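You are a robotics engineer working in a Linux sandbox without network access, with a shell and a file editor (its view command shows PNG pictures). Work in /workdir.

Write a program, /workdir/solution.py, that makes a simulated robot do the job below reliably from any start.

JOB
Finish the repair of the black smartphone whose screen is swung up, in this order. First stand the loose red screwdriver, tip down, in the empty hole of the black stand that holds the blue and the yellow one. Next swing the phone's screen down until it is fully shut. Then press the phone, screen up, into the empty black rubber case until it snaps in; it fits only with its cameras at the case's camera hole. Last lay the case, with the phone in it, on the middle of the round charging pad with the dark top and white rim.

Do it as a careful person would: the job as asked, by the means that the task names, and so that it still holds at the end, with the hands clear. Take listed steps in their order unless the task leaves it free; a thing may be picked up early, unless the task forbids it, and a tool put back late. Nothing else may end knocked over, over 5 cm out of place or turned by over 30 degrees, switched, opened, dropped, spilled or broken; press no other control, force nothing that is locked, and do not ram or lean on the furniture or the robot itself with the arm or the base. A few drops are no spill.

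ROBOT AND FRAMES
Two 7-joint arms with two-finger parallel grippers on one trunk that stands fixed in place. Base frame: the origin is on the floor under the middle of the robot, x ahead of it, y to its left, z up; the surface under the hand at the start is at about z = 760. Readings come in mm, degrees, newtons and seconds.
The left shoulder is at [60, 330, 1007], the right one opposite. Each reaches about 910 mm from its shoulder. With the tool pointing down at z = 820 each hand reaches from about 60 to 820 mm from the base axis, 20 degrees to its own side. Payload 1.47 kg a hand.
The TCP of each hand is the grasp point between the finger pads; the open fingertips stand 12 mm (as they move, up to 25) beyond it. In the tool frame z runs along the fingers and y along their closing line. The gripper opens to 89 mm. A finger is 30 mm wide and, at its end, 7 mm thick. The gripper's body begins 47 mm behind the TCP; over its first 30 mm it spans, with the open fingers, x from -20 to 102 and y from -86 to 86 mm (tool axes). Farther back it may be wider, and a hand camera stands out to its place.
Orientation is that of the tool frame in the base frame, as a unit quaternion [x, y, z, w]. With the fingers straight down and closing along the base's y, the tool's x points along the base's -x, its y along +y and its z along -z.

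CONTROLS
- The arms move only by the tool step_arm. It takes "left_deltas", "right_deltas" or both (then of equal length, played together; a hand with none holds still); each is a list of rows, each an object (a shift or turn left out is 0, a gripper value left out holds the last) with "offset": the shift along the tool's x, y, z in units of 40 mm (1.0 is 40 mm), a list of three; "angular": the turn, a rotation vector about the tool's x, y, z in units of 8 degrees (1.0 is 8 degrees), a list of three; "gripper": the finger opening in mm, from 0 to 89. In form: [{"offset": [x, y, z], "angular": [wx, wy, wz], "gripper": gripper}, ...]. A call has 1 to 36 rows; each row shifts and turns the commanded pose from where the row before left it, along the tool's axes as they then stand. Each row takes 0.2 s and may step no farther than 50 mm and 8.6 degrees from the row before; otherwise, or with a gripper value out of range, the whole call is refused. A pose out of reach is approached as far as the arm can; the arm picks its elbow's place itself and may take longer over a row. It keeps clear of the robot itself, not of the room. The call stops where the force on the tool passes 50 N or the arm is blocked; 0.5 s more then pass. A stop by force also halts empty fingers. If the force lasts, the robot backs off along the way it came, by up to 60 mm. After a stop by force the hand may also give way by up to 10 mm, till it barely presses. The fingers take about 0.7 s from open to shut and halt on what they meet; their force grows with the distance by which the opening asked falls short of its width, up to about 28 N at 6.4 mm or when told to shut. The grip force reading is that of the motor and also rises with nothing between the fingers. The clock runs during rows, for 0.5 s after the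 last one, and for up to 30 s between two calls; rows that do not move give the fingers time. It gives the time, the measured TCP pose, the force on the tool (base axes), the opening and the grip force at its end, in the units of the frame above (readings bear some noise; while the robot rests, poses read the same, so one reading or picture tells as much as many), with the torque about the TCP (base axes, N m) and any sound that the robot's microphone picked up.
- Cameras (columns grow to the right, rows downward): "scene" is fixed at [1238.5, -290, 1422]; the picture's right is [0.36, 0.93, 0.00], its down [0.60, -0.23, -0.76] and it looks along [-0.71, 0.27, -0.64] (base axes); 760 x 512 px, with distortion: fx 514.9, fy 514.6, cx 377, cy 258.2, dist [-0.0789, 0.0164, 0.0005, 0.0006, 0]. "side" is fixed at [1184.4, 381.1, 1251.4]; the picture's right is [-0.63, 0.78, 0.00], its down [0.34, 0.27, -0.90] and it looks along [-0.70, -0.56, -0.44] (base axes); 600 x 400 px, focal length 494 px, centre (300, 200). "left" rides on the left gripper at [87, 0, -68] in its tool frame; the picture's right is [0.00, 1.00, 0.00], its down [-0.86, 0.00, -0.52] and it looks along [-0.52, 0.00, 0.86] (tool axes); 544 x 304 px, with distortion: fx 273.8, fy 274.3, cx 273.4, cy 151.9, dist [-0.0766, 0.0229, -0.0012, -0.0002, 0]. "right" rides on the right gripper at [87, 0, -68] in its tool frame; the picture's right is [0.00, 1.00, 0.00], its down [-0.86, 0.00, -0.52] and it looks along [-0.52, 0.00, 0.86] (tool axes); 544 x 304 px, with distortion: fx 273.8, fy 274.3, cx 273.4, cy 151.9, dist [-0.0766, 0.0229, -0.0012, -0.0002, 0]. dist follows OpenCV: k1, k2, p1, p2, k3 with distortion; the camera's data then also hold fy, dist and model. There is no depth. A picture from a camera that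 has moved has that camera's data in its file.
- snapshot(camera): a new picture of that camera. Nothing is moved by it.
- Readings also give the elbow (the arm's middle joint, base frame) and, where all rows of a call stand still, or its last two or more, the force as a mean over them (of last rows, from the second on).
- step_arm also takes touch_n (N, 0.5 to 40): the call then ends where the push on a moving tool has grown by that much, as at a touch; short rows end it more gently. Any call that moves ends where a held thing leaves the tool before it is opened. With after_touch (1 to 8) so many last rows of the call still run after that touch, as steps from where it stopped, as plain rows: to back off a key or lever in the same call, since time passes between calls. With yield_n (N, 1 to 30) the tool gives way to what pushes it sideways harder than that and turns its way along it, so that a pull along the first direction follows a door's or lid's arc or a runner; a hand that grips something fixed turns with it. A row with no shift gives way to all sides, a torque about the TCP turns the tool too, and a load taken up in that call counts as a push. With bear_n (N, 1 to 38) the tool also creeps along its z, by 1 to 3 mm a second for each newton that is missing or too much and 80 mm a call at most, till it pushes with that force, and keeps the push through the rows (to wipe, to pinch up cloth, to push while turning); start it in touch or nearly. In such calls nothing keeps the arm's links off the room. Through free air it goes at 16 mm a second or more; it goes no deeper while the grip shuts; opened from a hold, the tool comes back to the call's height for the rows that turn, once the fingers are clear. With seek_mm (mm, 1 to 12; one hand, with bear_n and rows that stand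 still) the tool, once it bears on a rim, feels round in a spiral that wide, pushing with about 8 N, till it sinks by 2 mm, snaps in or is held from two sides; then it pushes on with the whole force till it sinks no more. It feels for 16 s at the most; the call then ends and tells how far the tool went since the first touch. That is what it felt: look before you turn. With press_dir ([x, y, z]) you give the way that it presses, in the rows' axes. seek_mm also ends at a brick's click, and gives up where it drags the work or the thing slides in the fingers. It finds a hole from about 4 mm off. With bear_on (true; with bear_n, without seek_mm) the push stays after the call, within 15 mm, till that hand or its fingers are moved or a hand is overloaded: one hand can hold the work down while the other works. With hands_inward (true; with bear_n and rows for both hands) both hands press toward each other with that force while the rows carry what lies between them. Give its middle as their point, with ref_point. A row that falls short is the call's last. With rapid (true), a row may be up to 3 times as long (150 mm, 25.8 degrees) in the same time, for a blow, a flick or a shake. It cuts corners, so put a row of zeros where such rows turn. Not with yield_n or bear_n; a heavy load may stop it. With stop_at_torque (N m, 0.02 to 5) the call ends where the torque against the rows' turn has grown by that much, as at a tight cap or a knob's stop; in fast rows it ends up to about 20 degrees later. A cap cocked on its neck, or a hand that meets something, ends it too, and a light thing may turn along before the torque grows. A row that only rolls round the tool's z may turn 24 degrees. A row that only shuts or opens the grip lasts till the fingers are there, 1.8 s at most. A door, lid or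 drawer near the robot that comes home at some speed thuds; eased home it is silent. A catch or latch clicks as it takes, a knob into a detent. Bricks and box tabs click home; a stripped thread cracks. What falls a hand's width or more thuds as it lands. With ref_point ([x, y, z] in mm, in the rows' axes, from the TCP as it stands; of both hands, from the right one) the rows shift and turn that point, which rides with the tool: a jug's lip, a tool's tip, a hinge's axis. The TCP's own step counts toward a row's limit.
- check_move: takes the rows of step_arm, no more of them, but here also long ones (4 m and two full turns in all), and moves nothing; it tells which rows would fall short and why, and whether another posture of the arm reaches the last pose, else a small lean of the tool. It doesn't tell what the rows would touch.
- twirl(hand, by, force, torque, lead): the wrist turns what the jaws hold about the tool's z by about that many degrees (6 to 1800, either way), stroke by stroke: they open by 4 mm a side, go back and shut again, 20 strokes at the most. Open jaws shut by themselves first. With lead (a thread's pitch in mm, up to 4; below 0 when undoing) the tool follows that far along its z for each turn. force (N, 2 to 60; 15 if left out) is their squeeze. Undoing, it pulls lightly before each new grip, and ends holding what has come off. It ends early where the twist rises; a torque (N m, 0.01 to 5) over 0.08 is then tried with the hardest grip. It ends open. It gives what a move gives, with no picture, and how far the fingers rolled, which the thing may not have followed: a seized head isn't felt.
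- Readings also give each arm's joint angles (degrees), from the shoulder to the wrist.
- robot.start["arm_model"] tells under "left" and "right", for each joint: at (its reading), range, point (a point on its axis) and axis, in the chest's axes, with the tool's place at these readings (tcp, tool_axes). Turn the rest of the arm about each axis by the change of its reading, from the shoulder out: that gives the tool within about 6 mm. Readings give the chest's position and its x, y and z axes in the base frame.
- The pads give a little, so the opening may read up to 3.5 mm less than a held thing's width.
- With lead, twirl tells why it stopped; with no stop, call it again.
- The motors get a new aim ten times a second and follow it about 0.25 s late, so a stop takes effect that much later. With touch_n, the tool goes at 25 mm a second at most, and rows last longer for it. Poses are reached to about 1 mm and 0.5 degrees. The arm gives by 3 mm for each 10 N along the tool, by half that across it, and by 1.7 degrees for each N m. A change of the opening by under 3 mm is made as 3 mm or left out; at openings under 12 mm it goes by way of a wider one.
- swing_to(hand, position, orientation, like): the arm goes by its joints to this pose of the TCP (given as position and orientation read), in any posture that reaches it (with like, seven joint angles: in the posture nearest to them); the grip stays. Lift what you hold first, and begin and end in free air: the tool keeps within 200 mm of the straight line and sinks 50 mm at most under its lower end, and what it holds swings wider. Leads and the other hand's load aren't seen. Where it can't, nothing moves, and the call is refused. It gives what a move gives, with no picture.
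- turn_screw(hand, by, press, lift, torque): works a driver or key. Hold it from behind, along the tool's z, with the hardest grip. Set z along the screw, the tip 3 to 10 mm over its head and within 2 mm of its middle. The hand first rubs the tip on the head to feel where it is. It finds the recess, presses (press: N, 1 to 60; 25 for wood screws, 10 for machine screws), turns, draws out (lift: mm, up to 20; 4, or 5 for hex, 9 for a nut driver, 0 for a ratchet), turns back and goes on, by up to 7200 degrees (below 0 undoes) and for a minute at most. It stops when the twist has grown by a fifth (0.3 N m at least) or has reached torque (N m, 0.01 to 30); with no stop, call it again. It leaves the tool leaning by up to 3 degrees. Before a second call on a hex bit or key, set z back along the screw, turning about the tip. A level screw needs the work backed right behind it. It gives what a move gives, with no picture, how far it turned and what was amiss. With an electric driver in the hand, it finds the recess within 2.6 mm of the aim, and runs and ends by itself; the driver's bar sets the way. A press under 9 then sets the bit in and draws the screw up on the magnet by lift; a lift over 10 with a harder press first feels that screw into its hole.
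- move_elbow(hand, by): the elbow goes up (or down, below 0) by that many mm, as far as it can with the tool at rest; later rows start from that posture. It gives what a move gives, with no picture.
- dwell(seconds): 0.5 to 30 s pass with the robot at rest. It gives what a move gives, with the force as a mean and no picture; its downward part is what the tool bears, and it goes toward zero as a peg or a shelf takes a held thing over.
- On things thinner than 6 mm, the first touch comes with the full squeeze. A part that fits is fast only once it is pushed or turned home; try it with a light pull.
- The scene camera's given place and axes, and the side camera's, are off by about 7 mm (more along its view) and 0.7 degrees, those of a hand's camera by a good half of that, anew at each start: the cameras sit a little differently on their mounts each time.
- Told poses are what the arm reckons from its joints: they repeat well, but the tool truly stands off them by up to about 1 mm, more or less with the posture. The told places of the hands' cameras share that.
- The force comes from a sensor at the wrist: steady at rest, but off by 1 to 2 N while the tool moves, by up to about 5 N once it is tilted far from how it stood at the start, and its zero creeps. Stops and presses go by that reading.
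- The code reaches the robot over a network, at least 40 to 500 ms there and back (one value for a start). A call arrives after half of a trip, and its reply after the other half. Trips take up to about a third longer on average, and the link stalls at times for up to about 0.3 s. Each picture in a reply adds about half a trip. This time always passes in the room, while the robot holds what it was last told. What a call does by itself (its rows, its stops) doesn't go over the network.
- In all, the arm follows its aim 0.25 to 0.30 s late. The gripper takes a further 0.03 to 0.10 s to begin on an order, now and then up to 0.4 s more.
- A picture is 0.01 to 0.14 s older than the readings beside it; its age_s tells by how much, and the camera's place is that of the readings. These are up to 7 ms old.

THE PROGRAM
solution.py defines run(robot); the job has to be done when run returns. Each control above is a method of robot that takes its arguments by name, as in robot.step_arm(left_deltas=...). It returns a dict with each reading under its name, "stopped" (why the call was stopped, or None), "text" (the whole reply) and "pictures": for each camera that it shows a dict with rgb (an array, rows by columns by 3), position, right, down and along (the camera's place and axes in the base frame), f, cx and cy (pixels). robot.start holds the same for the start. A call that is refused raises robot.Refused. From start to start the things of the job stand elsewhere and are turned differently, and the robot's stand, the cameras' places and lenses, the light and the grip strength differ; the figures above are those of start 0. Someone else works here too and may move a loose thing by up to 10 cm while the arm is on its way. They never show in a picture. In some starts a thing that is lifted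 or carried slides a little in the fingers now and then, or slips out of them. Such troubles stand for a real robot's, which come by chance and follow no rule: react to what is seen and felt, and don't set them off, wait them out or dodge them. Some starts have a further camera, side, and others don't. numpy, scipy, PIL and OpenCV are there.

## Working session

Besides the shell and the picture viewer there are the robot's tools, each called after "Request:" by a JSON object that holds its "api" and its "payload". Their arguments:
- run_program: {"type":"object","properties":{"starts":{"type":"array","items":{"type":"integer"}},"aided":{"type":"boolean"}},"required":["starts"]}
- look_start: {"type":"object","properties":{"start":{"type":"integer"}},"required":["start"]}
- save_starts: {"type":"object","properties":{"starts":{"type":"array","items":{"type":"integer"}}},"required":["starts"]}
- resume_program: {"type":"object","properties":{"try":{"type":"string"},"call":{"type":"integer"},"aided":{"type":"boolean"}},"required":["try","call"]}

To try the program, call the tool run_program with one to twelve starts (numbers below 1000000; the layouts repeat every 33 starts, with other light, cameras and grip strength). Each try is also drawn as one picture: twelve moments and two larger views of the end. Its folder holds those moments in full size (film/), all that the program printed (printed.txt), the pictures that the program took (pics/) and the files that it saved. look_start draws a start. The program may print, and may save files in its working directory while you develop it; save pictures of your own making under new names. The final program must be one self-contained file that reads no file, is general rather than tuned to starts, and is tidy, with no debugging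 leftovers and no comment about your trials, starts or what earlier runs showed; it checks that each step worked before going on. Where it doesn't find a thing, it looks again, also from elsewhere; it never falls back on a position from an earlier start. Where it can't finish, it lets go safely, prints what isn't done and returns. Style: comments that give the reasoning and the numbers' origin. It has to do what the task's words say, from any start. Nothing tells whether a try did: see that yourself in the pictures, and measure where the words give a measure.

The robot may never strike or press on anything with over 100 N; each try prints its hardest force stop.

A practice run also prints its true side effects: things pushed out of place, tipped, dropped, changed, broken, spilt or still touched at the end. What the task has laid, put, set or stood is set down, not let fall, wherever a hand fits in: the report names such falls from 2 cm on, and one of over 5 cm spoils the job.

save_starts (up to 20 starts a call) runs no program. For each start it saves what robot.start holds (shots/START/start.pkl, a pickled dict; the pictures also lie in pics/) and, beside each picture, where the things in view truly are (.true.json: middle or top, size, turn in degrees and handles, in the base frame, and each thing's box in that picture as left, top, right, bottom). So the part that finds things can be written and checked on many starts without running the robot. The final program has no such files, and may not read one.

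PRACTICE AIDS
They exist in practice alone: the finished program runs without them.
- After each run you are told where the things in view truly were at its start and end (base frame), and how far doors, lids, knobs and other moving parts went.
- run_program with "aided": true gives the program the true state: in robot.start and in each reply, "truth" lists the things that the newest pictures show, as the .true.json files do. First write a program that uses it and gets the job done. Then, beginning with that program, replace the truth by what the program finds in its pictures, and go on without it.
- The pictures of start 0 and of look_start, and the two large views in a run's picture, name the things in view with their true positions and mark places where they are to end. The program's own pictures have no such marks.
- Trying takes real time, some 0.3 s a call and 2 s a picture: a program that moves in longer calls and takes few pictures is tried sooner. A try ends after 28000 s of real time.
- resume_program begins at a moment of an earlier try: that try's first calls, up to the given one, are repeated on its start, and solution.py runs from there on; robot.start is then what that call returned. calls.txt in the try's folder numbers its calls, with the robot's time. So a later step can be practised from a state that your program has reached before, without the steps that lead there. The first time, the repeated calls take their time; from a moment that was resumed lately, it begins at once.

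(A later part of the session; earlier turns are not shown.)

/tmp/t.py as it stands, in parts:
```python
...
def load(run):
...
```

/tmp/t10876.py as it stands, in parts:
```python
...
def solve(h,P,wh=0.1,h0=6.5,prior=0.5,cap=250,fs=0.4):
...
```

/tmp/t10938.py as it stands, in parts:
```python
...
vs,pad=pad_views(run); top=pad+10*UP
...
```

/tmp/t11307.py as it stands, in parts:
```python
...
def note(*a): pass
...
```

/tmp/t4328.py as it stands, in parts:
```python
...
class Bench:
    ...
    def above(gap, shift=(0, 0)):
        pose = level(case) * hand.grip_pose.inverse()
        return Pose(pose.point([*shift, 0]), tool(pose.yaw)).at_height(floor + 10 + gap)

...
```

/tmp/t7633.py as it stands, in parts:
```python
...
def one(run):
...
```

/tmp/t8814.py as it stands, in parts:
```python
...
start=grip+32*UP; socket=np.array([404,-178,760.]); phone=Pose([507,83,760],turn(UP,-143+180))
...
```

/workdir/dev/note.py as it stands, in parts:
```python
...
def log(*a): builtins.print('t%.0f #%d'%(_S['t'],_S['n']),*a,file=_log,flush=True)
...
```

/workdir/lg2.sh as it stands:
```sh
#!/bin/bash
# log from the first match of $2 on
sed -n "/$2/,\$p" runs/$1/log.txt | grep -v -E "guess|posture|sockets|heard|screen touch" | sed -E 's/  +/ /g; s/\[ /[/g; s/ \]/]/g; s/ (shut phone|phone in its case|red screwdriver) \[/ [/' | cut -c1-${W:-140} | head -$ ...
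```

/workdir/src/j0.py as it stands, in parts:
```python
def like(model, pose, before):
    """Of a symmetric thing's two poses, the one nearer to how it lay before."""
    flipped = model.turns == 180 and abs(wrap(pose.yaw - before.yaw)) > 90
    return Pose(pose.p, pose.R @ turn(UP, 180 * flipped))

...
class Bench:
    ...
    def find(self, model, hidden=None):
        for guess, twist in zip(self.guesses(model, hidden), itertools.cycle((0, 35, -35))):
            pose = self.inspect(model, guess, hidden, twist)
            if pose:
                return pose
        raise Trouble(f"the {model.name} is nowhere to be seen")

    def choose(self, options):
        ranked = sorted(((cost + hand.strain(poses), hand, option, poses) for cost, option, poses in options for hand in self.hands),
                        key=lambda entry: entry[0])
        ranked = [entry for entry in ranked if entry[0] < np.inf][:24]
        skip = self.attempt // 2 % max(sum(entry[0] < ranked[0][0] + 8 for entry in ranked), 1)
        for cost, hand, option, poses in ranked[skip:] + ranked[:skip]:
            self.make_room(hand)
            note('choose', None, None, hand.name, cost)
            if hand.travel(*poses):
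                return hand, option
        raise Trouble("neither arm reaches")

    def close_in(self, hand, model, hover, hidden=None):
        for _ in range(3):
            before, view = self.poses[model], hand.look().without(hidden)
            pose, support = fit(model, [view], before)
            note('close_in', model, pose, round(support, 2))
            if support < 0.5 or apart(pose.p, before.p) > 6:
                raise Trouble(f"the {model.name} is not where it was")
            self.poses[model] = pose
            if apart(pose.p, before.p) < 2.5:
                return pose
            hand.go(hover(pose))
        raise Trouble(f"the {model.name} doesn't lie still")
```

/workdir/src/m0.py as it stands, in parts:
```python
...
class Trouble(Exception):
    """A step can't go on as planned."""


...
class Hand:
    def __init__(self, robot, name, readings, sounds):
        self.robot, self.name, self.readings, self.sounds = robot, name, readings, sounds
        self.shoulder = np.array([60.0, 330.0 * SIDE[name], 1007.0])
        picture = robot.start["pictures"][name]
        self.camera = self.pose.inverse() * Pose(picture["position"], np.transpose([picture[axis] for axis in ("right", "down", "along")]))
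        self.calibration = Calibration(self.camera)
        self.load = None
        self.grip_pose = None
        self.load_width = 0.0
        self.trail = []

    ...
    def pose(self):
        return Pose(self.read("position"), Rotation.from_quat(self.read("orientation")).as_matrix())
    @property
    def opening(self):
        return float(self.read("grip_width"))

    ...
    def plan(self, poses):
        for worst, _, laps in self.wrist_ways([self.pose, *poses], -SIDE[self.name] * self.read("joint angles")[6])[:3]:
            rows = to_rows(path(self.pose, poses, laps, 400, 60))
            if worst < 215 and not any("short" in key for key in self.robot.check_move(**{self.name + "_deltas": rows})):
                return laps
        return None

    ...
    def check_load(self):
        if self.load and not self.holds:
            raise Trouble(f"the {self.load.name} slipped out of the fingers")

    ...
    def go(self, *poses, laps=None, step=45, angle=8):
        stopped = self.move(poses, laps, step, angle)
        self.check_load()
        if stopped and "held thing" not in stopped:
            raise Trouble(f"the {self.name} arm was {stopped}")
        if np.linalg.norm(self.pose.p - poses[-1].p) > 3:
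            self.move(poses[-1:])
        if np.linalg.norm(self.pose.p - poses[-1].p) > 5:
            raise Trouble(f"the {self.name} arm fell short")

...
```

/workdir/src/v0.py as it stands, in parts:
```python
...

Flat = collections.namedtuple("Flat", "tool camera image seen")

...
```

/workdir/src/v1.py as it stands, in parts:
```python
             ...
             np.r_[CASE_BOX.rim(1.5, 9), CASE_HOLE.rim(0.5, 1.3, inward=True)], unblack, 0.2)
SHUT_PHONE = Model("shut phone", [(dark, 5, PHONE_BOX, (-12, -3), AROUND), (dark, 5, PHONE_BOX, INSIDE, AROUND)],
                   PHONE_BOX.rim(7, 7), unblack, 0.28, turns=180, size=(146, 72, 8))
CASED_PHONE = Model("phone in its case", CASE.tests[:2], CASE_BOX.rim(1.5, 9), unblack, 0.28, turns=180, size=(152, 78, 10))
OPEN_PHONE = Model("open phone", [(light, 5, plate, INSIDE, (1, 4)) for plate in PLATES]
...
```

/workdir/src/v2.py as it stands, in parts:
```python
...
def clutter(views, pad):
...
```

```bash
cd /workdir && W=170 N=70 ./lg2.sh 042_start96 "recognise"
```

```text
t46 #26 recognise driver stand [424.1 -197.8 760.] yaw 135.0 ERR [0.1 0.2 -18.] 0.0 tilt 0/-0 2 0.67 0.95
t75 #31 recognise open phone [507.4 82.1 760.] yaw 37.1 ERR [0.4 0.1 -0.] 0.1 tilt 0/0 2 0.47 0.78
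t100 #35 recognise [574.5 204.1 760.] yaw 134.9 ERR [1.5 -0.9 -0.] -0.1 tilt 90/0 2 0.77 0.94
t100 #35 choose left 3.8
t117 #40 close_in [574.7 204. 760.] yaw 135.1 ERR [1.7 -1. 0.] 0.1 tilt 90/0 0.93
t118 #42 close_in [572.4 201.7 760.] yaw 135.7 ERR [10.4 25.7 0.] 7.7 tilt 90/0 0.0
t118 #42 !! Trying to stand the red screwdriver in its hole: the red screwdriver is not where it was.
t130 #48 recognise driver stand [424.2 -197.9 760.] yaw 134.9 ERR [0.2 0.1 -18.] -0.1 tilt 0/-0 2 0.68 0.96
t142 #54 recognise [562.5 176.5 758.7] yaw 128.3 ERR [0.5 0.5 -1.3] 0.3 tilt 90/-0 2 0.81 0.97
t142 #54 choose left 4.06
t157 #59 close_in [562.1 176.1 760.] yaw 128.3 ERR [0.1 0.1 0.] 0.3 tilt 90/0 0.93
t158 #61 close_in [561.7 176.2 760.] yaw 128.2 ERR [-0.3 0.2 0.] 0.2 tilt 90/0 0.93
t164 #65 short left_deltas left hand would fall short: row 10, 11, 12 (row 10: the arm would meet the robot's body; short by 17.0 mm and 
t164 #66 carry 6 159.92 False [0, 0, 0, 0, 0, 0, 0, 0, 0]
t166 #67 STOP stopped in row 5 (left hand): the held thing left the tool; the commanded pose is now the measured o
t166 #67 !! Trying to stand the red screwdriver in its hole: the red screwdriver slipped out of the fingers.
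t178 #74 recognise driver stand [424.1 -197.8 760.] yaw 134.9 ERR [0.1 0.2 -18.] -0.1 tilt 0/-0 2 0.67 0.95
t191 #80 recognise [615.4 168.4 760.] yaw 126.2 ERR [1.4 0.4 -0.] 0.2 tilt 90/0 2 0.78 0.99
t209 #84 recognise [616. 167.2 760.] yaw 126.1 ERR [2. -0.8 -0.] 0.1 tilt 90/-0 2 0.78 0.94
t209 #84 choose left 4.84
t226 #86 short left_deltas left hand would fall short: row 14 (row 14: the arm would meet the other arm; short by 53.0 mm and 0.0 degrees
t226 #87 short left_deltas left hand would fall short: row 13, 14, 15 (row 13: the arm would meet the robot's body; short by 43.0 mm and 
t226 #87 choose left 5.11
t229 #92 close_in [616.2 166.8 760.] yaw 126.1 ERR [2.2 -1.2 0.] 0.1 tilt 90/0 0.93
t231 #94 close_in [616. 167. 760.] yaw 126.1 ERR [2. -1. 0.] 0.1 tilt 90/0 0.93
t236 #98 carry 6 89.94 False [0, 0, 0, 0, 0, 0, 0, 0, 0]
t238 #99 STOP stopped in row 6 (left hand): the held thing left the tool; the commanded pose is now the measured o
t238 #99 !! Trying to stand the red screwdriver in its hole: the red screwdriver slipped out of the fingers.
t250 #106 recognise driver stand [423.9 -197.6 760.] yaw 134.8 ERR [-0.1 0.4 -18.] -0.2 tilt 0/-0 2 0.67 0.96
t263 #112 recognise [675.6 126.2 764.5] yaw 129.4 ERR [1.4 0.4 -1.5] 11.4 tilt 96/-3 2 0.79 0.99
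t279 #116 recognise [675.6 126.5 766.] yaw 129.0 ERR [1.4 0.7 -0.] 11.0 tilt 96/-3 2 0.79 0.97
t279 #116 choose left 5.82
t305 #123 !! Trying to stand the red screwdriver in its hole: the fingers shut to 0 mm, not on the red screwdriver.
t317 #129 recognise driver stand [424.3 -198. 760.] yaw 135.0 ERR [0.3 0. -18.] -0.0 tilt 0/-0 2 0.68 0.96
t331 #135 recognise [679.5 127.5 764.9] yaw 126.5 ERR [1.4 -1.3 -1.1] 143.5 tilt 96/-3 2 0.77 0.99
t331 #135 choose left 4.26
t372 #151 recognise [578. 156.9 760.] yaw 128.4 ERR [0. 0.9 -0.] -177.6 tilt 90/-0 2 0.77 0.93
t372 #151 choose left 5.22
t388 #156 close_in [577.6 157.1 760.] yaw 128.5 ERR [-0.4 1.1 0.] -177.5 tilt 90/0 0.93
t389 #158 close_in [578. 157. 760.] yaw 128.4 ERR [-0. 1. 0.] -177.6 tilt 90/0 0.94
t395 #162 carry 6 90.0 False [0, 0, 0, 0, 0, 0, 0, 0, 0]
t406 #165 watch [407.2 -184.5 873.4] yaw 104.6 ERR [1.2 -0.5 -2.7] 95.6 tilt 0/89 0.83 [-2.8 0.4 -1.1]
t413 #169 peck [404.3 -183.4 830.2] yaw 60.4 ERR [1.3 -0.4 -2.8] 51.4 tilt 0/90 [0. 0.] False [0. 0.2 15.2] [0.9 -0.2 -0.6]
t416 #171 inserted [404.4 -184.1 816.6] yaw -178.0 ERR [0.4 -0.1 -2.4] 173.0 tilt 1/90 [0.6 -0.3 1.6] 0.0
t430 #179 recognise driver stand [424. -197.9 760.] yaw 134.8 ERR [-0. 0.1 -18.] -0.2 tilt 0/-0 2 0.66 0.93
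t444 #185 recognise open phone [507.4 82.1 760.] yaw 37.2 ERR [0.4 0.1 -0.] 0.2 tilt 0/0 2 0.46 0.81
t444 #185 choose left 2.7
t456 #190 close_in open phone [507.1 82.3 760.] yaw 37.1 ERR [0.1 0.3 -0.] 0.1 tilt 0/0 0.76
t468 #195 pressed 8.6 ['click'] [-4.5 3.1 12.6]
t491 #203 recognise case [355. -29.5 760.] yaw -149.5 ERR [0. 0.5 -2.] -0.5 tilt 0/-0 2 0.59 0.98
t506 #209 recognise [507.3 82.5 760.] yaw 37.1 ERR [0.3 0.5 -0.] 0.1 tilt 0/-0 2 0.94 0.98
t506 #209 choose left 3.5
t512 #214 close_in [507.7 83.1 760.] yaw 37.1 ERR [0.7 1.1 -0.] 0.1 tilt 0/0 1.0
t513 #216 close_in [507.8 82.9 760.] yaw 37.3 ERR [0.8 0.9 -0.] 0.3 tilt 0/0 1.0
t518 #220 watch [508. 83.3 760.] yaw 37.7 ERR [1. 0.3 -0.] 0.7 tilt 0/0 0.53 [0.4 -0.2 -0.]
t527 #225 peek case [355.5 -30.5 760.] yaw -149.5 ERR [0.5 -0.5 -2.] -0.5 tilt 0/-0 0.96 [0.1 1.1 -0.] -0.0
t527 #226 watch [384.3 -52.2 788.6] yaw -150.0 ERR [-0.7 0.8 -0.4] 0.0 tilt 0/0 0.87 [0.2 -0.9 -0.]
t534 #232 rise [355.5 -31.5 769.3] yaw -149.6 ERR [-0.5 -0.5 0.3] 0.4 tilt 0/-0 [-0.1 -1. 9.3]
t537 #236 peek case [356.1 -30.4 760.] yaw -149.9 ERR [1.1 -0.4 -2.] 0.1 tilt 0/-0 1.0 [-0.5 0.2 -0.] -0.33
t537 #237 watch [384.8 -52.6 788.6] yaw -150.1 ERR [-0.2 0.4 -0.4] -0.1 tilt 0/-0 0.9 [0.2 -0.9 -0.]
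t542 #241 rise [356. -30.5 769.5] yaw -149.8 ERR [-0. -0.5 0.5] 0.2 tilt 0/0 [-0.1 -0.1 9.5]
t550 #246 top [356.1 -30.4 760.] yaw -149.9 ERR [1.1 -0.4 -2.] 0.1 tilt 0/0 0 10.53 ['click', 'snap']
t550 #246 pressed 10.54 ['click', 'snap'] [-0.1 0.6 0.3]
t562 #253 recognise charging pad [603.4 -218.8 760.] yaw 0.0 ERR [0.4 0.2 -7.] 0.0 tilt None/-0 2 0.65 0.94
t583 #263 recognise [355. -30.5 755.3] yaw -150.1 ERR [0. -0.5 -6.7] -0.1 tilt 0/1 2 0.48 0.99
t583 #263 choose right 37.7
t589 #266 way [23.2, 252.0, -51.0, -6.0, 30.0, -30.0, 42.0] 0 right bottle 112.69 70.33
t590 #268 close_in [357.9 -27.6 755.3] yaw -149.9 ERR [3. 2.4 -6.7] 0.1 tilt 0/1 0.95
t591 #270 close_in [358. -27.9 755.3] yaw -149.9 ERR [3. 2.1 -6.7] 0.1 tilt 0/1 0.96
t605 #279 felt [358. -27.9 760.2] yaw -149.9 ERR [3. 2.1 -1.8] 0.1 tilt 0/0 tilt 0.01 seen 755.26 1.39
```

View /workdir/runs/042_start96/film.png

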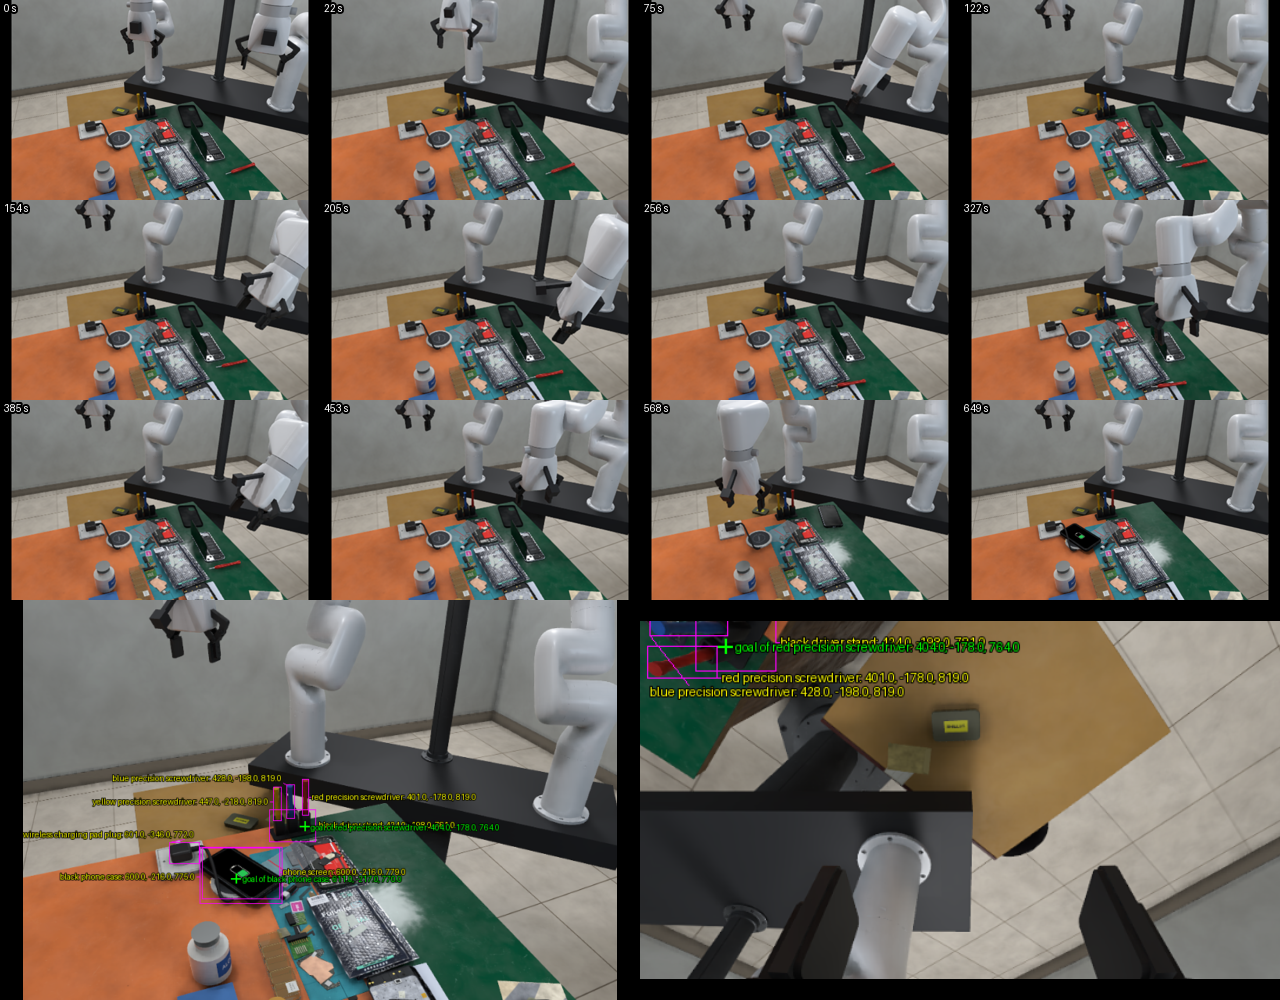

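```bash
cd /workdir && cp -r src old/src_042 && mkdir -p fin && cat > fin/a.py <<'EOF'
"""Finish the phone repair: screwdriver into its stand, screen shut, phone into its case, case onto the pad.

All looking is done with the two hand cameras. They can be taken close to a thing, and their mounting error can be
worked out from overlapping pictures of the bench, which brings the aim to about a millimetre. What that leaves open
(heights, the way into a hole, whether a catch took) is felt with the wrist sensor or heard.

Each step begins by looking at how things stand and ends by checking its result. So when a thing was moved, slipped
out of the fingers or can't be reached, the hands let go safely and the step simply begins again.

Units are mm, degrees and newtons. Places are in the base frame unless a comment names another. The robot's figures
come from its description; the things' figures are their own sizes, never their places.
"""

import collections
import copy
import itertools

import cv2
import numpy as np
from scipy import ndimage
from scipy.optimize import least_squares
from scipy.sparse.csgraph import connected_components
from scipy.spatial.distance import cdist
from scipy.spatial.transform import Rotation

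UP = np.array([0.0, 0.0, 1.0])
SIDE = {"left": 1, "right": -1}  # the sign of y on each arm's side
TABLE = 760.0  # the bench top, as given

# TCP heights for free travel. The tallest things about the work are the screwdrivers in their stand (114 mm),
# swing_to may sink by 50 mm, and the fingertips stand up to 25 mm beyond the TCP. A hand that changes posture may
# also swing its body downward, which stands out by 102 mm.
CRUISE = TABLE + 195
HIGH = TABLE + 300


class Trouble(Exception):
    """A step can't go on as planned."""


# ----------------------------------------------------------------------------------------------------------------------
# Geometry
# ----------------------------------------------------------------------------------------------------------------------

def unit(vector):
    return np.asarray(vector, float) / np.linalg.norm(vector)


def spin(vector):
    """The matrix of a rotation vector in degrees."""
    return Rotation.from_rotvec(vector, degrees=True).as_matrix()


def turn(axis, degrees):
    return spin(unit(axis) * degrees)


def tipping(direction, goal):
    """The small rotation that takes one unit vector to another near it."""
    return Rotation.from_rotvec(np.cross(direction, goal)).as_matrix()


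def heading(degrees):
    return np.array([np.cos(np.radians(degrees)), np.sin(np.radians(degrees)), 0.0])


def bearing(vector):
    return float(np.degrees(np.arctan2(vector[1], vector[0])))


def wrap(degrees):
    return (degrees + 180) % 360 - 180


def apart(a, b):
    """The distance of two points as seen from above."""
    return float(np.linalg.norm(np.subtract(a[:2], b[:2])))


def ramp(value, low, high):
    """0 at low, 1 at high: a threshold that doesn't hang on the exact value."""
    return np.clip((value - low) / (high - low), 0, 1)


def grid(centre, half, step, z):
    """Level points round a centre, as an array of x by y by 3."""
    x, y = (np.arange(-h, h + step / 2, step) + c for c, h in zip(centre, np.broadcast_to(half, 2)))
    return np.stack(np.meshgrid(x, y, [z], indexing="ij"), -1)[:, :, 0]


class Pose:
    """A place p with axes R. pose * other chains two poses; pose + shift moves one along the base's axes."""

    def __init__(self, p, R):
        self.p, self.R = np.array(p, float), R

    @property
    def yaw(self):
        return bearing(self.R[:, 0])

    @property
    def tilt(self):
        return np.degrees(np.arccos(min(abs(self.R[2, 2]), 1)))

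    def point(self, local):
        return self.p + np.asarray(local, float) @ self.R.T

    def local(self, points):
        return (np.asarray(points, float) - self.p) @ self.R

    def twist_to(self, other):
        """The rotation vector that leads to the other pose, in this one's axes."""
        return Rotation.from_matrix(self.R.T @ other.R).as_rotvec(degrees=True)

    def __mul__(self, other):
        return Pose(self.point(other.p), self.R @ other.R)

    def __add__(self, shift):
        return Pose(self.p + shift, self.R)

    def inverse(self):
        return Pose(-self.p @ self.R, self.R.T)

    def at_height(self, z):
        return self + (z - self.p[2]) * UP

    def at_least(self, z):
        return self.at_height(max(z, self.p[2]))

    def level(self, z=TABLE):
        """A thing's pose as it would lie flat at that height."""
        return Pose(self.p, turn(UP, self.yaw)).at_height(z)


class Box:
    """A rectangle with rounded corners in a thing's own x-y plane."""

    def __init__(self, x0, x1, y0, y1, radius=0.0):
        self.middle = np.array([x0 + x1, y0 + y1]) / 2
        self.core = np.abs([x1 - x0, y1 - y0]) / 2 - radius
        self.radius = radius

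    def distance(self, points):
        """How far the points lie outside the border; negative inside."""
        beyond = np.abs(points[..., :2] - self.middle) - self.core
        return np.linalg.norm(np.maximum(beyond, 0), axis=-1) + np.minimum(beyond.max(-1), 0) - self.radius

    def rim(self, low, high, inward=False):
        """The border as edges (see there), about one in 2.6 mm."""
        angles = np.arange(7.5, 360, 15) if self.core.any() else np.arange(2.5, 360, 5)
        normals = [heading(angle)[:2] for angle in angles]
        spots = [np.sign(normal) * self.core + normal * self.radius for normal in normals]
        for axis, side in itertools.product((0, 1), (-1, 1)):
            normal, along = np.eye(2)[axis] * side, np.eye(2)[1 - axis]
            for share in np.linspace(-1, 1, int(self.core[1 - axis] / 1.3)):
                normals.append(normal)
                spots.append(normal * (self.core + self.radius) + along * self.core * share)
        return edges(np.array(spots) + self.middle, np.array(normals) * (-1 if inward else 1), low, high)


def edges(spots, normals, low, high):
    """Points of an outline as rows of x, y, low, high and the normal, which points to the brighter side.

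    There are two heights because a wall is outlined by its foot where it faces the camera, elsewhere by its top.
    """
    return np.c_[spots, np.broadcast_to(low, len(spots)), np.broadcast_to(high, len(spots)), normals]


# ----------------------------------------------------------------------------------------------------------------------
# The hands
# ----------------------------------------------------------------------------------------------------------------------

# A hand seen along its fingers, in tool axes: the open fingers' knuckles, and the body with the camera.
HAND_OUTLINE = [Box(-22, 22, -88, 88, 10), Box(-40, 112, -42, 42, 20)]

# The last joint ends at 175 degrees; the arm can make up for some 40 more by moving its elbow.
WRIST_LIMIT = 215


def tool(yaw, pitch=0.0):
    """The axes of a hand that points down with its camera's side toward yaw, the fingers pitched to that side."""
    return turn(UP, yaw) @ np.diag([1.0, -1.0, -1.0]) @ turn([0, 1, 0], pitch)


def fingertip(opening):
    """How far the fingertips stand beyond the TCP. They move on an arc, from 12 mm when open to 25 nearly shut."""
    return float(np.interp(opening, [0, 12, 30, 50, 72, 80, 89], [23.8, 24.8, 24.5, 22.4, 17.6, 15.2, 11.6]))


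def swing_and_roll(a, b):
    """The turn from pose a to pose b, split into the swing of the z axis (a rotation vector) and a roll about it."""
    axis = np.cross(a.R[:, 2], b.R[:, 2])
    sine = np.linalg.norm(axis)
    swing = axis / (sine + 1e-12) * np.degrees(np.arctan2(sine, a.R[:, 2] @ b.R[:, 2]))
    return swing, bearing(((spin(swing) @ a.R).T @ b.R)[:, 0])


def path(start, poses, laps, step, angle):
    """Straight lines through the poses, cut to that step and angle. A lap of 1 or -1 rolls the long way round."""
    line = [start]
    for b, lap in zip(poses, laps or [0] * len(poses)):
        a = line[-1]
        swing, roll = swing_and_roll(a, b)
        roll += 360 * lap
        count = int(max(np.linalg.norm(b.p - a.p) / step, np.hypot(np.linalg.norm(swing), roll) / angle)) + 1
        line += [Pose(a.p + (b.p - a.p) * t, spin(swing * t) @ a.R @ turn(UP, roll * t))
                 for t in np.arange(1, count + 1) / count]
    return line


def row(shift, twist):
    """A row of step_arm, whose units are 40 mm and 8 degrees."""
    return {"offset": (shift / 40).tolist(), "angular": (twist / 8).tolist()}


def rows_along(line):
    return [row(a.local(b.p), a.twist_to(b)) for a, b in zip(line, line[1:])]


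class Hand:
    """One arm with its gripper and camera. The newest readings and the sounds heard are shared by both hands."""

    def __init__(self, robot, name, readings, sounds):
        self.robot, self.name, self.readings, self.sounds = robot, name, readings, sounds
        self.shoulder = np.array([60.0, 330.0 * SIDE[name], 1007.0])
        picture = robot.start["pictures"][name]
        axes = np.transpose([picture[axis] for axis in ("right", "down", "along")])
        self.camera = self.pose.inverse() * Pose(picture["position"], axes)  # in the tool frame
        self.calibration = Calibration(self.camera)
        self.load = None  # the model of what the fingers hold
        self.load_pose = None  # its pose in the tool frame
        self.load_width = 0.0
        self.trail = []  # the poses passed since the grasp

    # Readings

    def read(self, key):
        return np.array(self.readings[f"{self.name}_{key}"], float)

    @property
    def pose(self):
        return Pose(self.read("position"), Rotation.from_quat(self.read("orientation")).as_matrix())

    @property
    def opening(self):
        return float(self.read("grip_width"))

    def take(self, reply):
        """Keep a reply's readings and sounds, and tell why the call was stopped, if it was."""
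        self.readings.update(reply)
        if reply.get("heard"):
            self.sounds.append(str(reply["heard"]))
        return reply.get("stopped")

    def heard(self, word):
        return any(word in sound for sound in self.sounds)

    # Reach

    def wrist_ways(self, poses, wrist):
        """The ways for the last joint to get through the poses, best first, as (worst angle, last angle, laps).

        That joint's angle is about the hand's yaw against the arm's direction. Only real turns, made well above
        the things on the bench, may go the long way round, and only where that gains 20 degrees near the limit.
        """
        ways = [(abs(wrist), wrist, [])]
        for a, b in zip(poses, poses[1:]):
            change = swing_and_roll(a, b)[1] + wrap(bearing(b.p - self.shoulder) - bearing(a.p - self.shoulder))
            free = np.linalg.norm(a.twist_to(b)) > 10 and min(a.p[2], b.p[2]) > TABLE + 150
            turns = [(lap, change + 360 * lap) for lap in ((0, -1, 1) if free else (0,))]
            ways = [(max(worst, abs(angle + by), 100) + 20 * abs(lap), angle + by, laps + [lap])
                    for worst, angle, laps in ways for lap, by in turns]
        return sorted(ways)

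    def strain(self, poses):
        """How awkward the poses are for this arm; infinite where they are surely beyond it.

        The wrist lies some 200 mm behind the TCP. The arm is at ease with it 300 to 650 mm out from the shoulder
        and fully stretched before 780.
        """
        reaches = [apart(pose.p - 200 * pose.R[:, 2], self.shoulder) for pose in poses]
        near, far = min(reaches), max(reaches)
        wrist = self.wrist_ways(poses, wrap(bearing(poses[0].p - self.shoulder) - poses[0].yaw))[0][0]
        if far > 780 or wrist > WRIST_LIMIT:
            return np.inf
        return far / 200 + max(far - 650, 0) / 10 + max(300 - near, 0) / 25 + max(wrist - 150, 0) / 5

    def plan(self, poses):
        """The laps with which the arm gets through the poses from where it stands, or None. Nothing moves."""
        wrist = -SIDE[self.name] * self.read("joint angles")[6]
        for worst, _, laps in self.wrist_ways([self.pose, *poses], wrist)[:3]:
            if worst >= WRIST_LIMIT:
                break
            rows = rows_along(path(self.pose, poses, laps, 400, 60))
            try:
                verdict = self.robot.check_move(**{f"{self.name}_deltas": rows})
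            except self.robot.Refused:
                continue
            if not any("short" in key for key in verdict):
                return laps
        return None

    # Moving

    def send(self, rows, **options):
        """Play rows, 36 to a call, and tell why they were stopped, if they were."""
        for first in range(0, len(rows), 36):
            stopped = self.take(self.robot.step_arm(**{f"{self.name}_deltas": rows[first:first + 36]}, **options))
            if stopped:
                return stopped
        return None

    def move(self, poses, laps=None, step=45, angle=8, **options):
        """Move through the poses, unchecked. The step sets the speed; a row may be 50 mm and 8.6 degrees long."""
        line = path(self.pose, poses, laps, step, angle)
        stopped = self.send(rows_along(line), **options)
        self.trail += [self.pose] if stopped or options else line[1:]
        return stopped

    def go(self, *poses, laps=None, step=45, angle=8):
        """Move through the poses and check that the hand, with its load, has arrived."""
        stopped = self.move(poses, laps, step, angle)
        self.check_load()
        if stopped and "held thing" not in stopped:
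            raise Trouble(f"the {self.name} arm was {stopped}")
        if np.linalg.norm(self.pose.p - poses[-1].p) > 3:
            self.move(poses[-1:])
        if np.linalg.norm(self.pose.p - poses[-1].p) > 5:
            raise Trouble(f"the {self.name} arm fell short")

    def rise(self, height):
        """Go straight up to that height; a second time if a lasting force stopped the first."""
        for _ in range(2):
            if self.pose.p[2] < height - 5:
                self.move([self.pose.at_height(height)])

    def swing(self, goal):
        """Go by the joints to a place over the goal, in the plain elbow-up posture. False if that can't be done."""
        plain = abs(self.read("joint angles")[4]) < 75 and self.pose.R[2, 2] < -0.8
        height = CRUISE if plain else HIGH
        self.rise(height)
        goal, outward, side = goal.at_least(height), bearing(goal.p - self.shoulder), SIDE[self.name]
        posture = [-side * outward, 10, 0, 110, 0, 60, -side * wrap(outward - goal.yaw)]
        try:
            return not self.take(self.robot.swing_to(hand=self.name, position=goal.p.tolist(), like=posture,
                                                     orientation=Rotation.from_matrix(goal.R).as_quat().tolist()))
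        except self.robot.Refused:
            return False

    def travel(self, goal, *then):
        """Go to the goal from above, provided that the arm can go on from there through the other poses."""
        if not self.swing(goal):
            return False
        if then or np.linalg.norm(self.pose.p - goal.p) > 5:
            if not self.plan([goal, *then]):
                return False
            self.go(goal)
        return True

    def park(self):
        """Wait high up on the arm's own side, out of the other arm's way and view."""
        spot = Pose([350, 450 * SIDE[self.name], HIGH + 30], tool(0))
        if np.linalg.norm(self.pose.p - spot.p) > 20:
            self.swing(spot)

    def settle(self, goal):
        """Work off the millimetre by which a move may miss, 60 % at a time so as not to overshoot."""
        for _ in range(4):
            now = self.pose
            if apart(goal.p, now.p) < 0.25 and np.linalg.norm(now.twist_to(goal)) < 0.2:
                break
            self.send([row(0.6 * now.local(goal.p), 0.6 * now.twist_to(goal))])

    def touch(self, goal, force=3.0, step=2.0):
        """Creep toward the goal; True if something was met. The force lies just over the sensor's 2 N error."""
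        stopped = self.move([goal], step=step, angle=2, touch_n=force)
        self.check_load()
        return bool(stopped)

    def press_until(self, sound):
        """Press ever harder till the sound is heard, then lift off. Catches and push fits take up to 35 N."""
        for force in (12, 24, 32, 38):
            if not self.heard(sound):
                self.send([{}] * 6, bear_n=force)
        note('pressed', None, None, self.pose.p[2] - fingertip(self.opening) - TABLE, self.sounds, self.read('force'))
        self.rise(self.pose.p[2] + 30)
        return self.heard(sound)

    # Holding

    @property
    def holds(self):
        """Whether the load is still there; without it the fingers shut further."""
        return self.load is not None and abs(self.opening - self.load_width) < 4

    @property
    def held(self):
        """The load's pose in the base frame."""
        return self.pose * self.load_pose

    def placing(self, pose):
        """The tool's pose that puts the load at this one."""
        return pose * self.load_pose.inverse()

    def check_load(self):
        if self.load and not self.holds:
            raise Trouble(f"the {self.load.name} slipped out of the fingers")

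    def set_opening(self, opening):
        self.load = None
        self.send([{"gripper": opening}])

    def grasp(self, model, pose):
        """Shut the fingers on a thing at that pose. The pads give, so the opening may read 3.5 mm under its width."""
        before = self.opening
        self.set_opening(0)
        width = self.opening
        if not model.width - 4 < width < model.width + 2:
            self.set_opening(min(before, 89))
            raise Trouble(f"the fingers shut to {width:.0f} mm, not on the {model.name}")
        self.load, self.load_width, self.load_pose = model, width, self.pose.inverse() * pose
        self.trail = [self.pose]

    def release(self):
        """Open only as far as clears the load: there is little room, and a rod may come to lean in its hole."""
        self.set_opening(min(self.opening + (14 if self.opening < 30 else 7), 89))

    def put_back(self):
        """Lower the load onto the place where it was taken, by the way it came, which is known to be free."""
        origin = self.trail[0]
        self.go(*[pose.at_least(origin.p[2] + 12) for pose in reversed(self.trail)])
        self.touch(origin + -2 * UP)

    # Looking

    def look(self, past_load=True):
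        reply = self.robot.snapshot(camera=self.name)
        self.take(reply)
        view = View(reply["pictures"][self.name], self)
        return view.without(self.held.point(self.load.hull)) if self.load and past_load else view

    def look_at(self, point, yaw, pitch):
        """A view from cruising height with the point in its middle, or None if the arm doesn't get there."""
        R = tool(yaw, pitch)
        along, camera = R @ self.camera.R[:, 2], R @ self.camera.p
        if not self.travel(Pose(point - camera + along * (CRUISE + camera[2] - point[2]) / along[2], R)):
            return None
        if self.opening < 80:
            self.set_opening(89)  # shut fingers stand in the middle of the picture
        return self.look()

    def calibrate(self, views):
        """Improve the camera's mounting with further views. Beyond 18, the many pairs only cost time."""
        if len(self.calibration.flats) < 18:
            self.camera = self.calibration.refine([view for view in views if view.hand is self])


# ----------------------------------------------------------------------------------------------------------------------
# Pictures
# ----------------------------------------------------------------------------------------------------------------------

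class View:
    """A hand camera's picture. It keeps the tool's pose, not the camera's, and so gains from later calibration."""

    def __init__(self, picture, hand):
        self.rgb = np.asarray(picture["rgb"], np.float32)
        self.focal = np.array([picture["f"], picture.get("fy", picture["f"])])
        self.centre = np.array([picture["cx"], picture["cy"]])
        self.dist = picture.get("dist", [0] * 5)
        self.hand, self.tool_pose = hand, hand.pose
        self.clear = np.ones(self.rgb.shape[:2], np.uint8)  # 0 where something is known to be in the way

        # A finger is 30 mm wide, 7 thick at its end and thicker toward the knuckle; 2 mm are added all round.
        profile = ((-2, 2), (9, 2), (-2, -45), (13, -18), (26, -45))
        for side in (-1, 1):
            self.hide(hand.pose.point([(x, side * (hand.opening / 2 + y), fingertip(hand.opening) + z)
                                       for x in (-17, 17) for y, z in profile]))

    def hide(self, corners):
        cv2.fillConvexPoly(self.clear, cv2.convexHull(self.pixels(corners).round().astype(np.int32)), 0)

    def without(self, corners):
        """The same view with the body between these corners, if any, masked out."""
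        view = copy.copy(self)
        if corners is not None:
            view.clear = self.clear.copy()
            view.hide(corners)
        return view

    @property
    def camera(self):
        return self.tool_pose * self.hand.camera

    def pixels(self, points):
        """Project with OpenCV's lens model. Points far outside are clamped, or the model would fold them back in."""
        local = self.camera.local(points)
        depth = np.maximum(local[..., 2], 1.0)
        x, y = np.clip(local[..., 0] / depth, -1.4, 1.4), np.clip(local[..., 1] / depth, -1.4, 1.4)
        k1, k2, p1, p2, k3 = self.dist
        r2 = x * x + y * y
        radial = 1 + r2 * (k1 + r2 * (k2 + r2 * k3))
        bent = np.stack([x * radial + 2 * p1 * x * y + p2 * (r2 + 2 * x * x),
                         y * radial + 2 * p2 * x * y + p1 * (r2 + 2 * y * y)], -1)
        return bent * self.focal + self.centre

    def colours(self, points, image=None):
        """What the picture, or an image made from it, shows at a 2-D array of points, and which of them it sees."""
        pixels = self.pixels(points).astype(np.float32)
        image = self.rgb if image is None else image
        return (cv2.remap(image, pixels, None, cv2.INTER_LINEAR, borderMode=cv2.BORDER_REPLICATE),
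                cv2.remap(self.clear[:-1, :-1], pixels, None, cv2.INTER_NEAREST) > 0)


Flat = collections.namedtuple("Flat", "tool camera image seen")


class Calibration:
    """Works out how a camera truly sits on its hand.

    Pictures are projected onto the bench top, where they look alike, and corners are tracked from one to another.
    With the right mounting the two rays to such a corner meet, and they do so a little over the bench top.
    """

    STEP = 1.3  # about a pixel from 350 mm away
    PLANE = grid((480, 0), (420, 850), STEP, TABLE + 4)  # all that the arms reach
    SPREAD = np.array([4, 4, 4, 0.4, 0.4, 0.4])  # the stated error of the mounting

    def __init__(self, told):
        self.told, self.flats, self.matches = told, [], []

    def flatten(self, view):
        """The view's fine detail on the plane, free of its brightness and shading."""
        colour, seen = view.colours(self.PLANE)
        grey = np.log(colour.sum(2) + 40)
        grey -= cv2.GaussianBlur(grey, None, 5)
        seen &= np.linalg.norm(self.PLANE - view.camera.p, axis=2) < 600
        return Flat(view.tool_pose, view.camera, np.clip(128 + 150 * grey, 0, 255).astype(np.uint8),
                    cv2.erode(seen.astype(np.uint8), np.ones((17, 17))))

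    def match(self, a, b):
        """Keep the rays to those corners that can be tracked from a to b and back to where they were."""
        here = cv2.goodFeaturesToTrack(a.image, 200, 0.05, 8, mask=a.seen & b.seen, blockSize=7)
        if here is None or np.linalg.norm(a.camera.p - b.camera.p) < 40:
            return
        there = cv2.calcOpticalFlowPyrLK(a.image, b.image, here, None, winSize=(15, 15), maxLevel=2)[0]
        back = cv2.calcOpticalFlowPyrLK(b.image, a.image, there, None, winSize=(15, 15), maxLevel=2)[0]
        good = (np.linalg.norm(back - here, axis=2)[:, 0] < 0.3) & (np.linalg.norm(there - here, axis=2)[:, 0] < 15)
        rays = [flat.camera.local(self.PLANE[0, 0] + self.STEP * np.c_[spots[good, 0, ::-1], np.zeros(good.sum())])
                for flat, spots in ((a, here), (b, there))]
        self.matches.append((a.tool, b.tool, *rays))

    def mounting(self, error):
        return self.told * Pose(error[:3], spin(error[3:]))

    def misses(self, error):
        """By how much the rays miss each other and, weakly, the middle height of the flat things on the bench."""
        camera, gaps = self.mounting(error), [0.5 * error / self.SPREAD]
        for tool_a, tool_b, ray_a, ray_b in self.matches:
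            a, b = tool_a * camera, tool_b * camera
            ray_a, ray_b, base = ray_a @ a.R.T, ray_b @ b.R.T, b.p - a.p
            across = np.cross(ray_a, ray_b)
            size = np.linalg.norm(across, axis=1)
            height = a.p[2] + ray_a[:, 2] * (np.cross(base, ray_b) * across).sum(1) / size ** 2 - TABLE
            gaps += [across @ base / size, (height - 7) * 0.07]
        return np.concatenate(gaps)

    def refine(self, views):
        """Add views and return the best mounting. False matches are shed from 2 mm on, then from 0.5."""
        for flat in map(self.flatten, views):
            for earlier in self.flats:
                self.match(earlier, flat)
            self.flats.append(flat)
        error = np.zeros(6)
        for scale in (2.0, 0.5):
            error = least_squares(self.misses, error, loss="cauchy", f_scale=scale, x_scale=self.SPREAD, ftol=1e-5).x
        return self.mounting(error)


def top_view(views, plane):
    """The plane as seen from above, and where it is seen at all.

    Each spot takes the median of the views, so that a glare or a tall thing in one of them is outvoted. Steep and
    near views weigh most.
    """
    colours, weights = [], []
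    for view in views:
        colour, seen = view.colours(plane)
        ray = view.camera.p - plane
        reach = np.linalg.norm(ray, axis=2)
        colours.append(colour)
        weights.append(seen * (ray[..., 2] / reach) ** 4 / reach + 1e-12)
    colours, weights = np.array(colours), np.array(weights)
    order = np.argsort(colours.sum(3), axis=0)
    below = np.cumsum(np.take_along_axis(weights, order, 0), axis=0)
    middle = np.take_along_axis(order, (below < below[-1] / 2).sum(0, keepdims=True), 0)
    return np.take_along_axis(colours, middle[..., None], 0)[0], below[-1] > 1e-8


# Tones say, on the 0 to 255 scale of RGB, how much of a quality a colour has. Shades grade that from 0 to 1, on wide
# ramps and mostly by ratios, since the cameras' brightness and colour cast vary.

def brightness(rgb):
    return rgb.max(-1)


def whiteness(rgb):
    return rgb.min(-1)


def unblackness(rgb):
    """Brightness plus saturation, which sets a dark green or brown mat apart from a black thing on it."""
    return 2 * rgb.max(-1) - rgb.min(-1)


def redness(rgb):
    """About zero for grey, orange and brown, whose green lies midway between their red and their blue."""
    return rgb[..., 0] - 2 * rgb[..., 1] + rgb[..., 2]


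def dark(rgb):
    return ramp(np.log(unblackness(rgb) + 1), np.log(125), np.log(48))


def light(rgb):
    return ramp(np.log(whiteness(rgb) + 1), np.log(45), np.log(190))


def red(rgb):
    return ramp(redness(rgb) / (rgb[..., 0] + rgb[..., 1] + 20), 0.1, 0.4) * (rgb[..., 0] > rgb[..., 2])


def blue(rgb):
    return ramp((rgb[..., 2] - rgb[..., :2].max(-1)) / (rgb[..., 2] + rgb[..., 1] + 20), 0.1, 0.25)


def yellow(rgb):
    return ramp((rgb[..., :2].min(-1) - rgb[..., 2]) / (rgb[..., 2] + rgb[..., 1] + 20), 0.38, 0.55)


def green(rgb):
    return ramp(rgb[..., 1] - np.maximum(rgb[..., 0], rgb[..., 2]), 25, 50)


EOF
cat > fin/b.py <<'EOF'
# ----------------------------------------------------------------------------------------------------------------------
# What the things look like
# ----------------------------------------------------------------------------------------------------------------------

# At that height, a shade is stronger in the band "more" than in the band "less". Bands are distances from the box's
# border; "full" is the contrast that counts as a perfect answer.
Test = collections.namedtuple("Test", "shade height box more less full", defaults=[1])
INSIDE, AROUND = (-99, -1), (2, 8)


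class Model:
    """A thing's looks in its own frame, which has its origin under the thing's middle and x along its length.

    tests find it among the clutter. Its outline, across which the tone rises, then gives its exact pose. enough is
    the rating from which it counts as found, well under that of a clear view. After period degrees it looks the
    same again. tall is a box and the height up to which the thing hides its own outline there. size is given for
    what is picked up.
    """

    def __init__(self, name, tests, outline, tone, enough=0.0, period=360, tall=None, size=(0, 0, 0)):
        self.name, self.tests, self.outline, self.tone = name, tests, outline, tone
        self.enough, self.period, self.tall = enough, period, tall
        self.width, self.thickness = size[1:]
        self.hull = np.array(list(itertools.product((-1, 1), (-1, 1), (0, 2)))) * size / 2


# The case is 152 x 78 x 10 mm, with its camera hole toward +x. The hole shows the bench, which tells the empty case
# from the other black slabs about, and its two ends apart.
CASE_BOX, CASE_HOLE = Box(-76, 76, -39, 39, 14), Box(42, 67, -33, -7.5, 6)
CASE = Model(
    "case",
    [Test(dark, 5, CASE_BOX, (-12, -2), AROUND), Test(dark, 5, CASE_BOX, INSIDE, AROUND),
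     Test(dark, 2, CASE_HOLE, (1.5, 6), (-99, -3))],
    np.r_[CASE_BOX.rim(1.5, 9), CASE_HOLE.rim(0.5, 1.3, inward=True)], unblackness, enough=0.2)
CASED_PHONE = Model(
    "phone in its case", CASE.tests[:2], CASE_BOX.rim(1.5, 9), unblackness,
    enough=0.28, period=180, size=(152, 78, 10))

# The phone is 146 x 72 x 8 mm, with its cameras toward +x and the screen hinged along its -y side. While it is open,
# its bright frame and three metal plates inside show which end is which; once it is shut, that has to be remembered.
PHONE_BOX = Box(-73, 73, -36, 36, 11.5)
PLATES = [Box(-66, -51, 4, 29), Box(-38, -25, -29, -13), Box(46, 69, -29, -4)]
OPEN_PHONE = Model(
    "open phone",
    [*(Test(light, 5, plate, INSIDE, (1, 4)) for plate in PLATES),
     Test(light, 5, PHONE_BOX, (-2, 0.5), AROUND), Test(dark, 5, PHONE_BOX, (-7, -3), (-1.5, 0.5))],
    np.concatenate([plate.rim(5, 5, inward=True) for plate in PLATES] + [Box(-71, 71, -34, 34, 10).rim(6, 6)]),
    brightness, enough=0.1, tall=(Box(-73, 73, -46, -35), 80))
SHUT_PHONE = Model(
    "shut phone", [Test(dark, 5, PHONE_BOX, (-12, -3), AROUND), Test(dark, 5, PHONE_BOX, INSIDE, AROUND)],
    PHONE_BOX.rim(7, 7), unblackness, enough=0.28, period=180, size=(146, 72, 8))


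def handle_outline():
    """The two sides of the screwdriver's waisted handle, and its two ends."""
    along = np.arange(-22, 54, 2.5)
    radius = np.interp(along, [-23, 0, 15, 38, 55], [6, 6, 5, 5, 5.8])
    sides = [edges(np.c_[along, side * radius], np.tile([0, side], (len(along), 1)), 6, 6) for side in (-1, 1)]
    ends = [edges(np.c_[[x] * 5, np.linspace(-1, 1, 5)], np.tile([np.sign(x), 0], (5, 1)), 6 - end, 6 + end)
            for x, end in ((-33, 2.5), (55, 5))]
    return np.concatenate(sides + ends)


# The screwdriver is 110 mm long: a bright blade of 22 mm toward -x and a red handle 12 mm thick. Both ends of the
# handle are tested by themselves so that a shorter red thing doesn't pass.
DRIVER_TIP = np.array([-55.0, 0.0, 6.0])
DRIVER = Model(
    "red screwdriver",
    [Test(red, 6, Box(-33, 55, -5.5, 5.5, 2), INSIDE, AROUND), Test(red, 6, Box(35, 55, -5, 5), INSIDE, AROUND),
     Test(red, 6, Box(-33, -13, -5, 5), INSIDE, AROUND), Test(light, 6, Box(-54, -35, -2.5, 2.5), INSIDE, (1, 5))],
    handle_outline(), lambda rgb: -redness(rgb), enough=0.24, size=(110, 12, 12))

# The stand is a plate of 90 x 44 x 4 mm with three tubes, 14 mm wide inside and 42 high. The blue and the yellow
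# handle rise from them, but cover only a few hundredths of the area over the tubes.
STAND_BOX = Box(-45, 45, -22, 22, 5)
SOCKETS = np.array([[-28.5, 0, 0], [0, 0, 0], [28.5, 0, 0]])
STAND = Model(
    "screwdriver stand",
    [Test(dark, 4, STAND_BOX, INSIDE, AROUND), Test(dark, 4, STAND_BOX, (-5, -1), (1, 5)),
     *(Test(colour, 80, Box(-36, 36, -8, 8, 8), (-99, 0), (30, 40), 0.03) for colour in (blue, yellow))],
    STAND_BOX.rim(0.5, 4), unblackness, enough=0.2, period=180, tall=(Box(-40, 40, -11.5, 11.5), 41))

# The pad is 10 mm high, with a dark top 79 mm across in a white rim of 90. Only that rim shows beside the case.
PAD_HEIGHT = 10
PAD_TOP = Box(-39.5, 39.5, -39.5, 39.5, 39.5)
PAD = Model(
    "charging pad", [Test(light, PAD_HEIGHT, PAD_TOP, (1, 6), less) for less in ((-8, -2), (-35, -8), (10, 16))],
    PAD_TOP.rim(PAD_HEIGHT, PAD_HEIGHT), whiteness, enough=0.16, period=1)
PAD_RIM = Model("charging pad", [], Box(-45, 45, -45, 45, 45).rim(3, 9), lambda rgb: -whiteness(rgb), period=1)


# ----------------------------------------------------------------------------------------------------------------------
# Finding things
# ----------------------------------------------------------------------------------------------------------------------

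# How freely a fit may move a pose: along x, y, z, about them, and by how many pixels blur may swell the outline.
LYING = np.array([20, 20, 0.02, 0.02, 0.02, 20, 1])
PROPPED = np.array([20, 20, 10, 5, 5, 20, 0.5])  # with one end on something


def contrast(test, shades, distance, step):
    """A test's answer, from 0.01 to 1, at every spot of a map of (shade, seen). Bands hardly seen give none."""
    means, shares = [], []
    for inner, outer in (test.more, test.less):
        band = ramp(distance - inner, -step / 2, step / 2) - ramp(distance - outer, -step / 2, step / 2)
        sums = cv2.filter2D(shades, -1, (band / band.sum()).astype(np.float32))
        means.append(sums[..., 0] / np.maximum(sums[..., 1], 1e-3))
        shares.append(sums[..., 1])
    return np.clip((means[0] - means[1]) * ramp(np.minimum(*shares), 0, 0.4) / test.full, 0.01, 1)


def search(model, views, centre, half, step=2.0, count=3, yaws=None):
    """Slide and turn the model over the top view and return the best few (score, pose), well apart.

    The score is the tests' geometric mean, so that every one of them has to answer.
    """
    plane = grid(centre, np.add(half, 90), step, centre[2])  # no model reaches further than 90 mm from its middle
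    spots = grid((0, 0), step * (88 // step), step, 0)
    tops = {height: top_view(views, plane + height * UP) for height in {test.height for test in model.tests}}
    maps = []
    for test in model.tests:
        colour, seen = tops[test.height]
        maps.append(np.dstack([test.shade(colour) * seen, seen]).astype(np.float32))
    yaws = np.arange(0, model.period, 4) if yaws is None else yaws
    scores = [np.prod([contrast(test, shades, test.box.distance(spots @ turn(UP, yaw)), step)
                       for test, shades in zip(model.tests, maps)], axis=0) for yaw in yaws]
    best, which = np.max(scores, 0) ** (1 / len(maps)), np.argmax(scores, 0)
    best[(np.abs(plane[..., :2] - centre[:2]) > half).any(-1)] = -1
    found = []
    for _ in range(count):
        at = np.unravel_index(best.argmax(), best.shape)
        found.append((float(best[at]), Pose(plane[at], turn(UP, yaws[which[at]]))))
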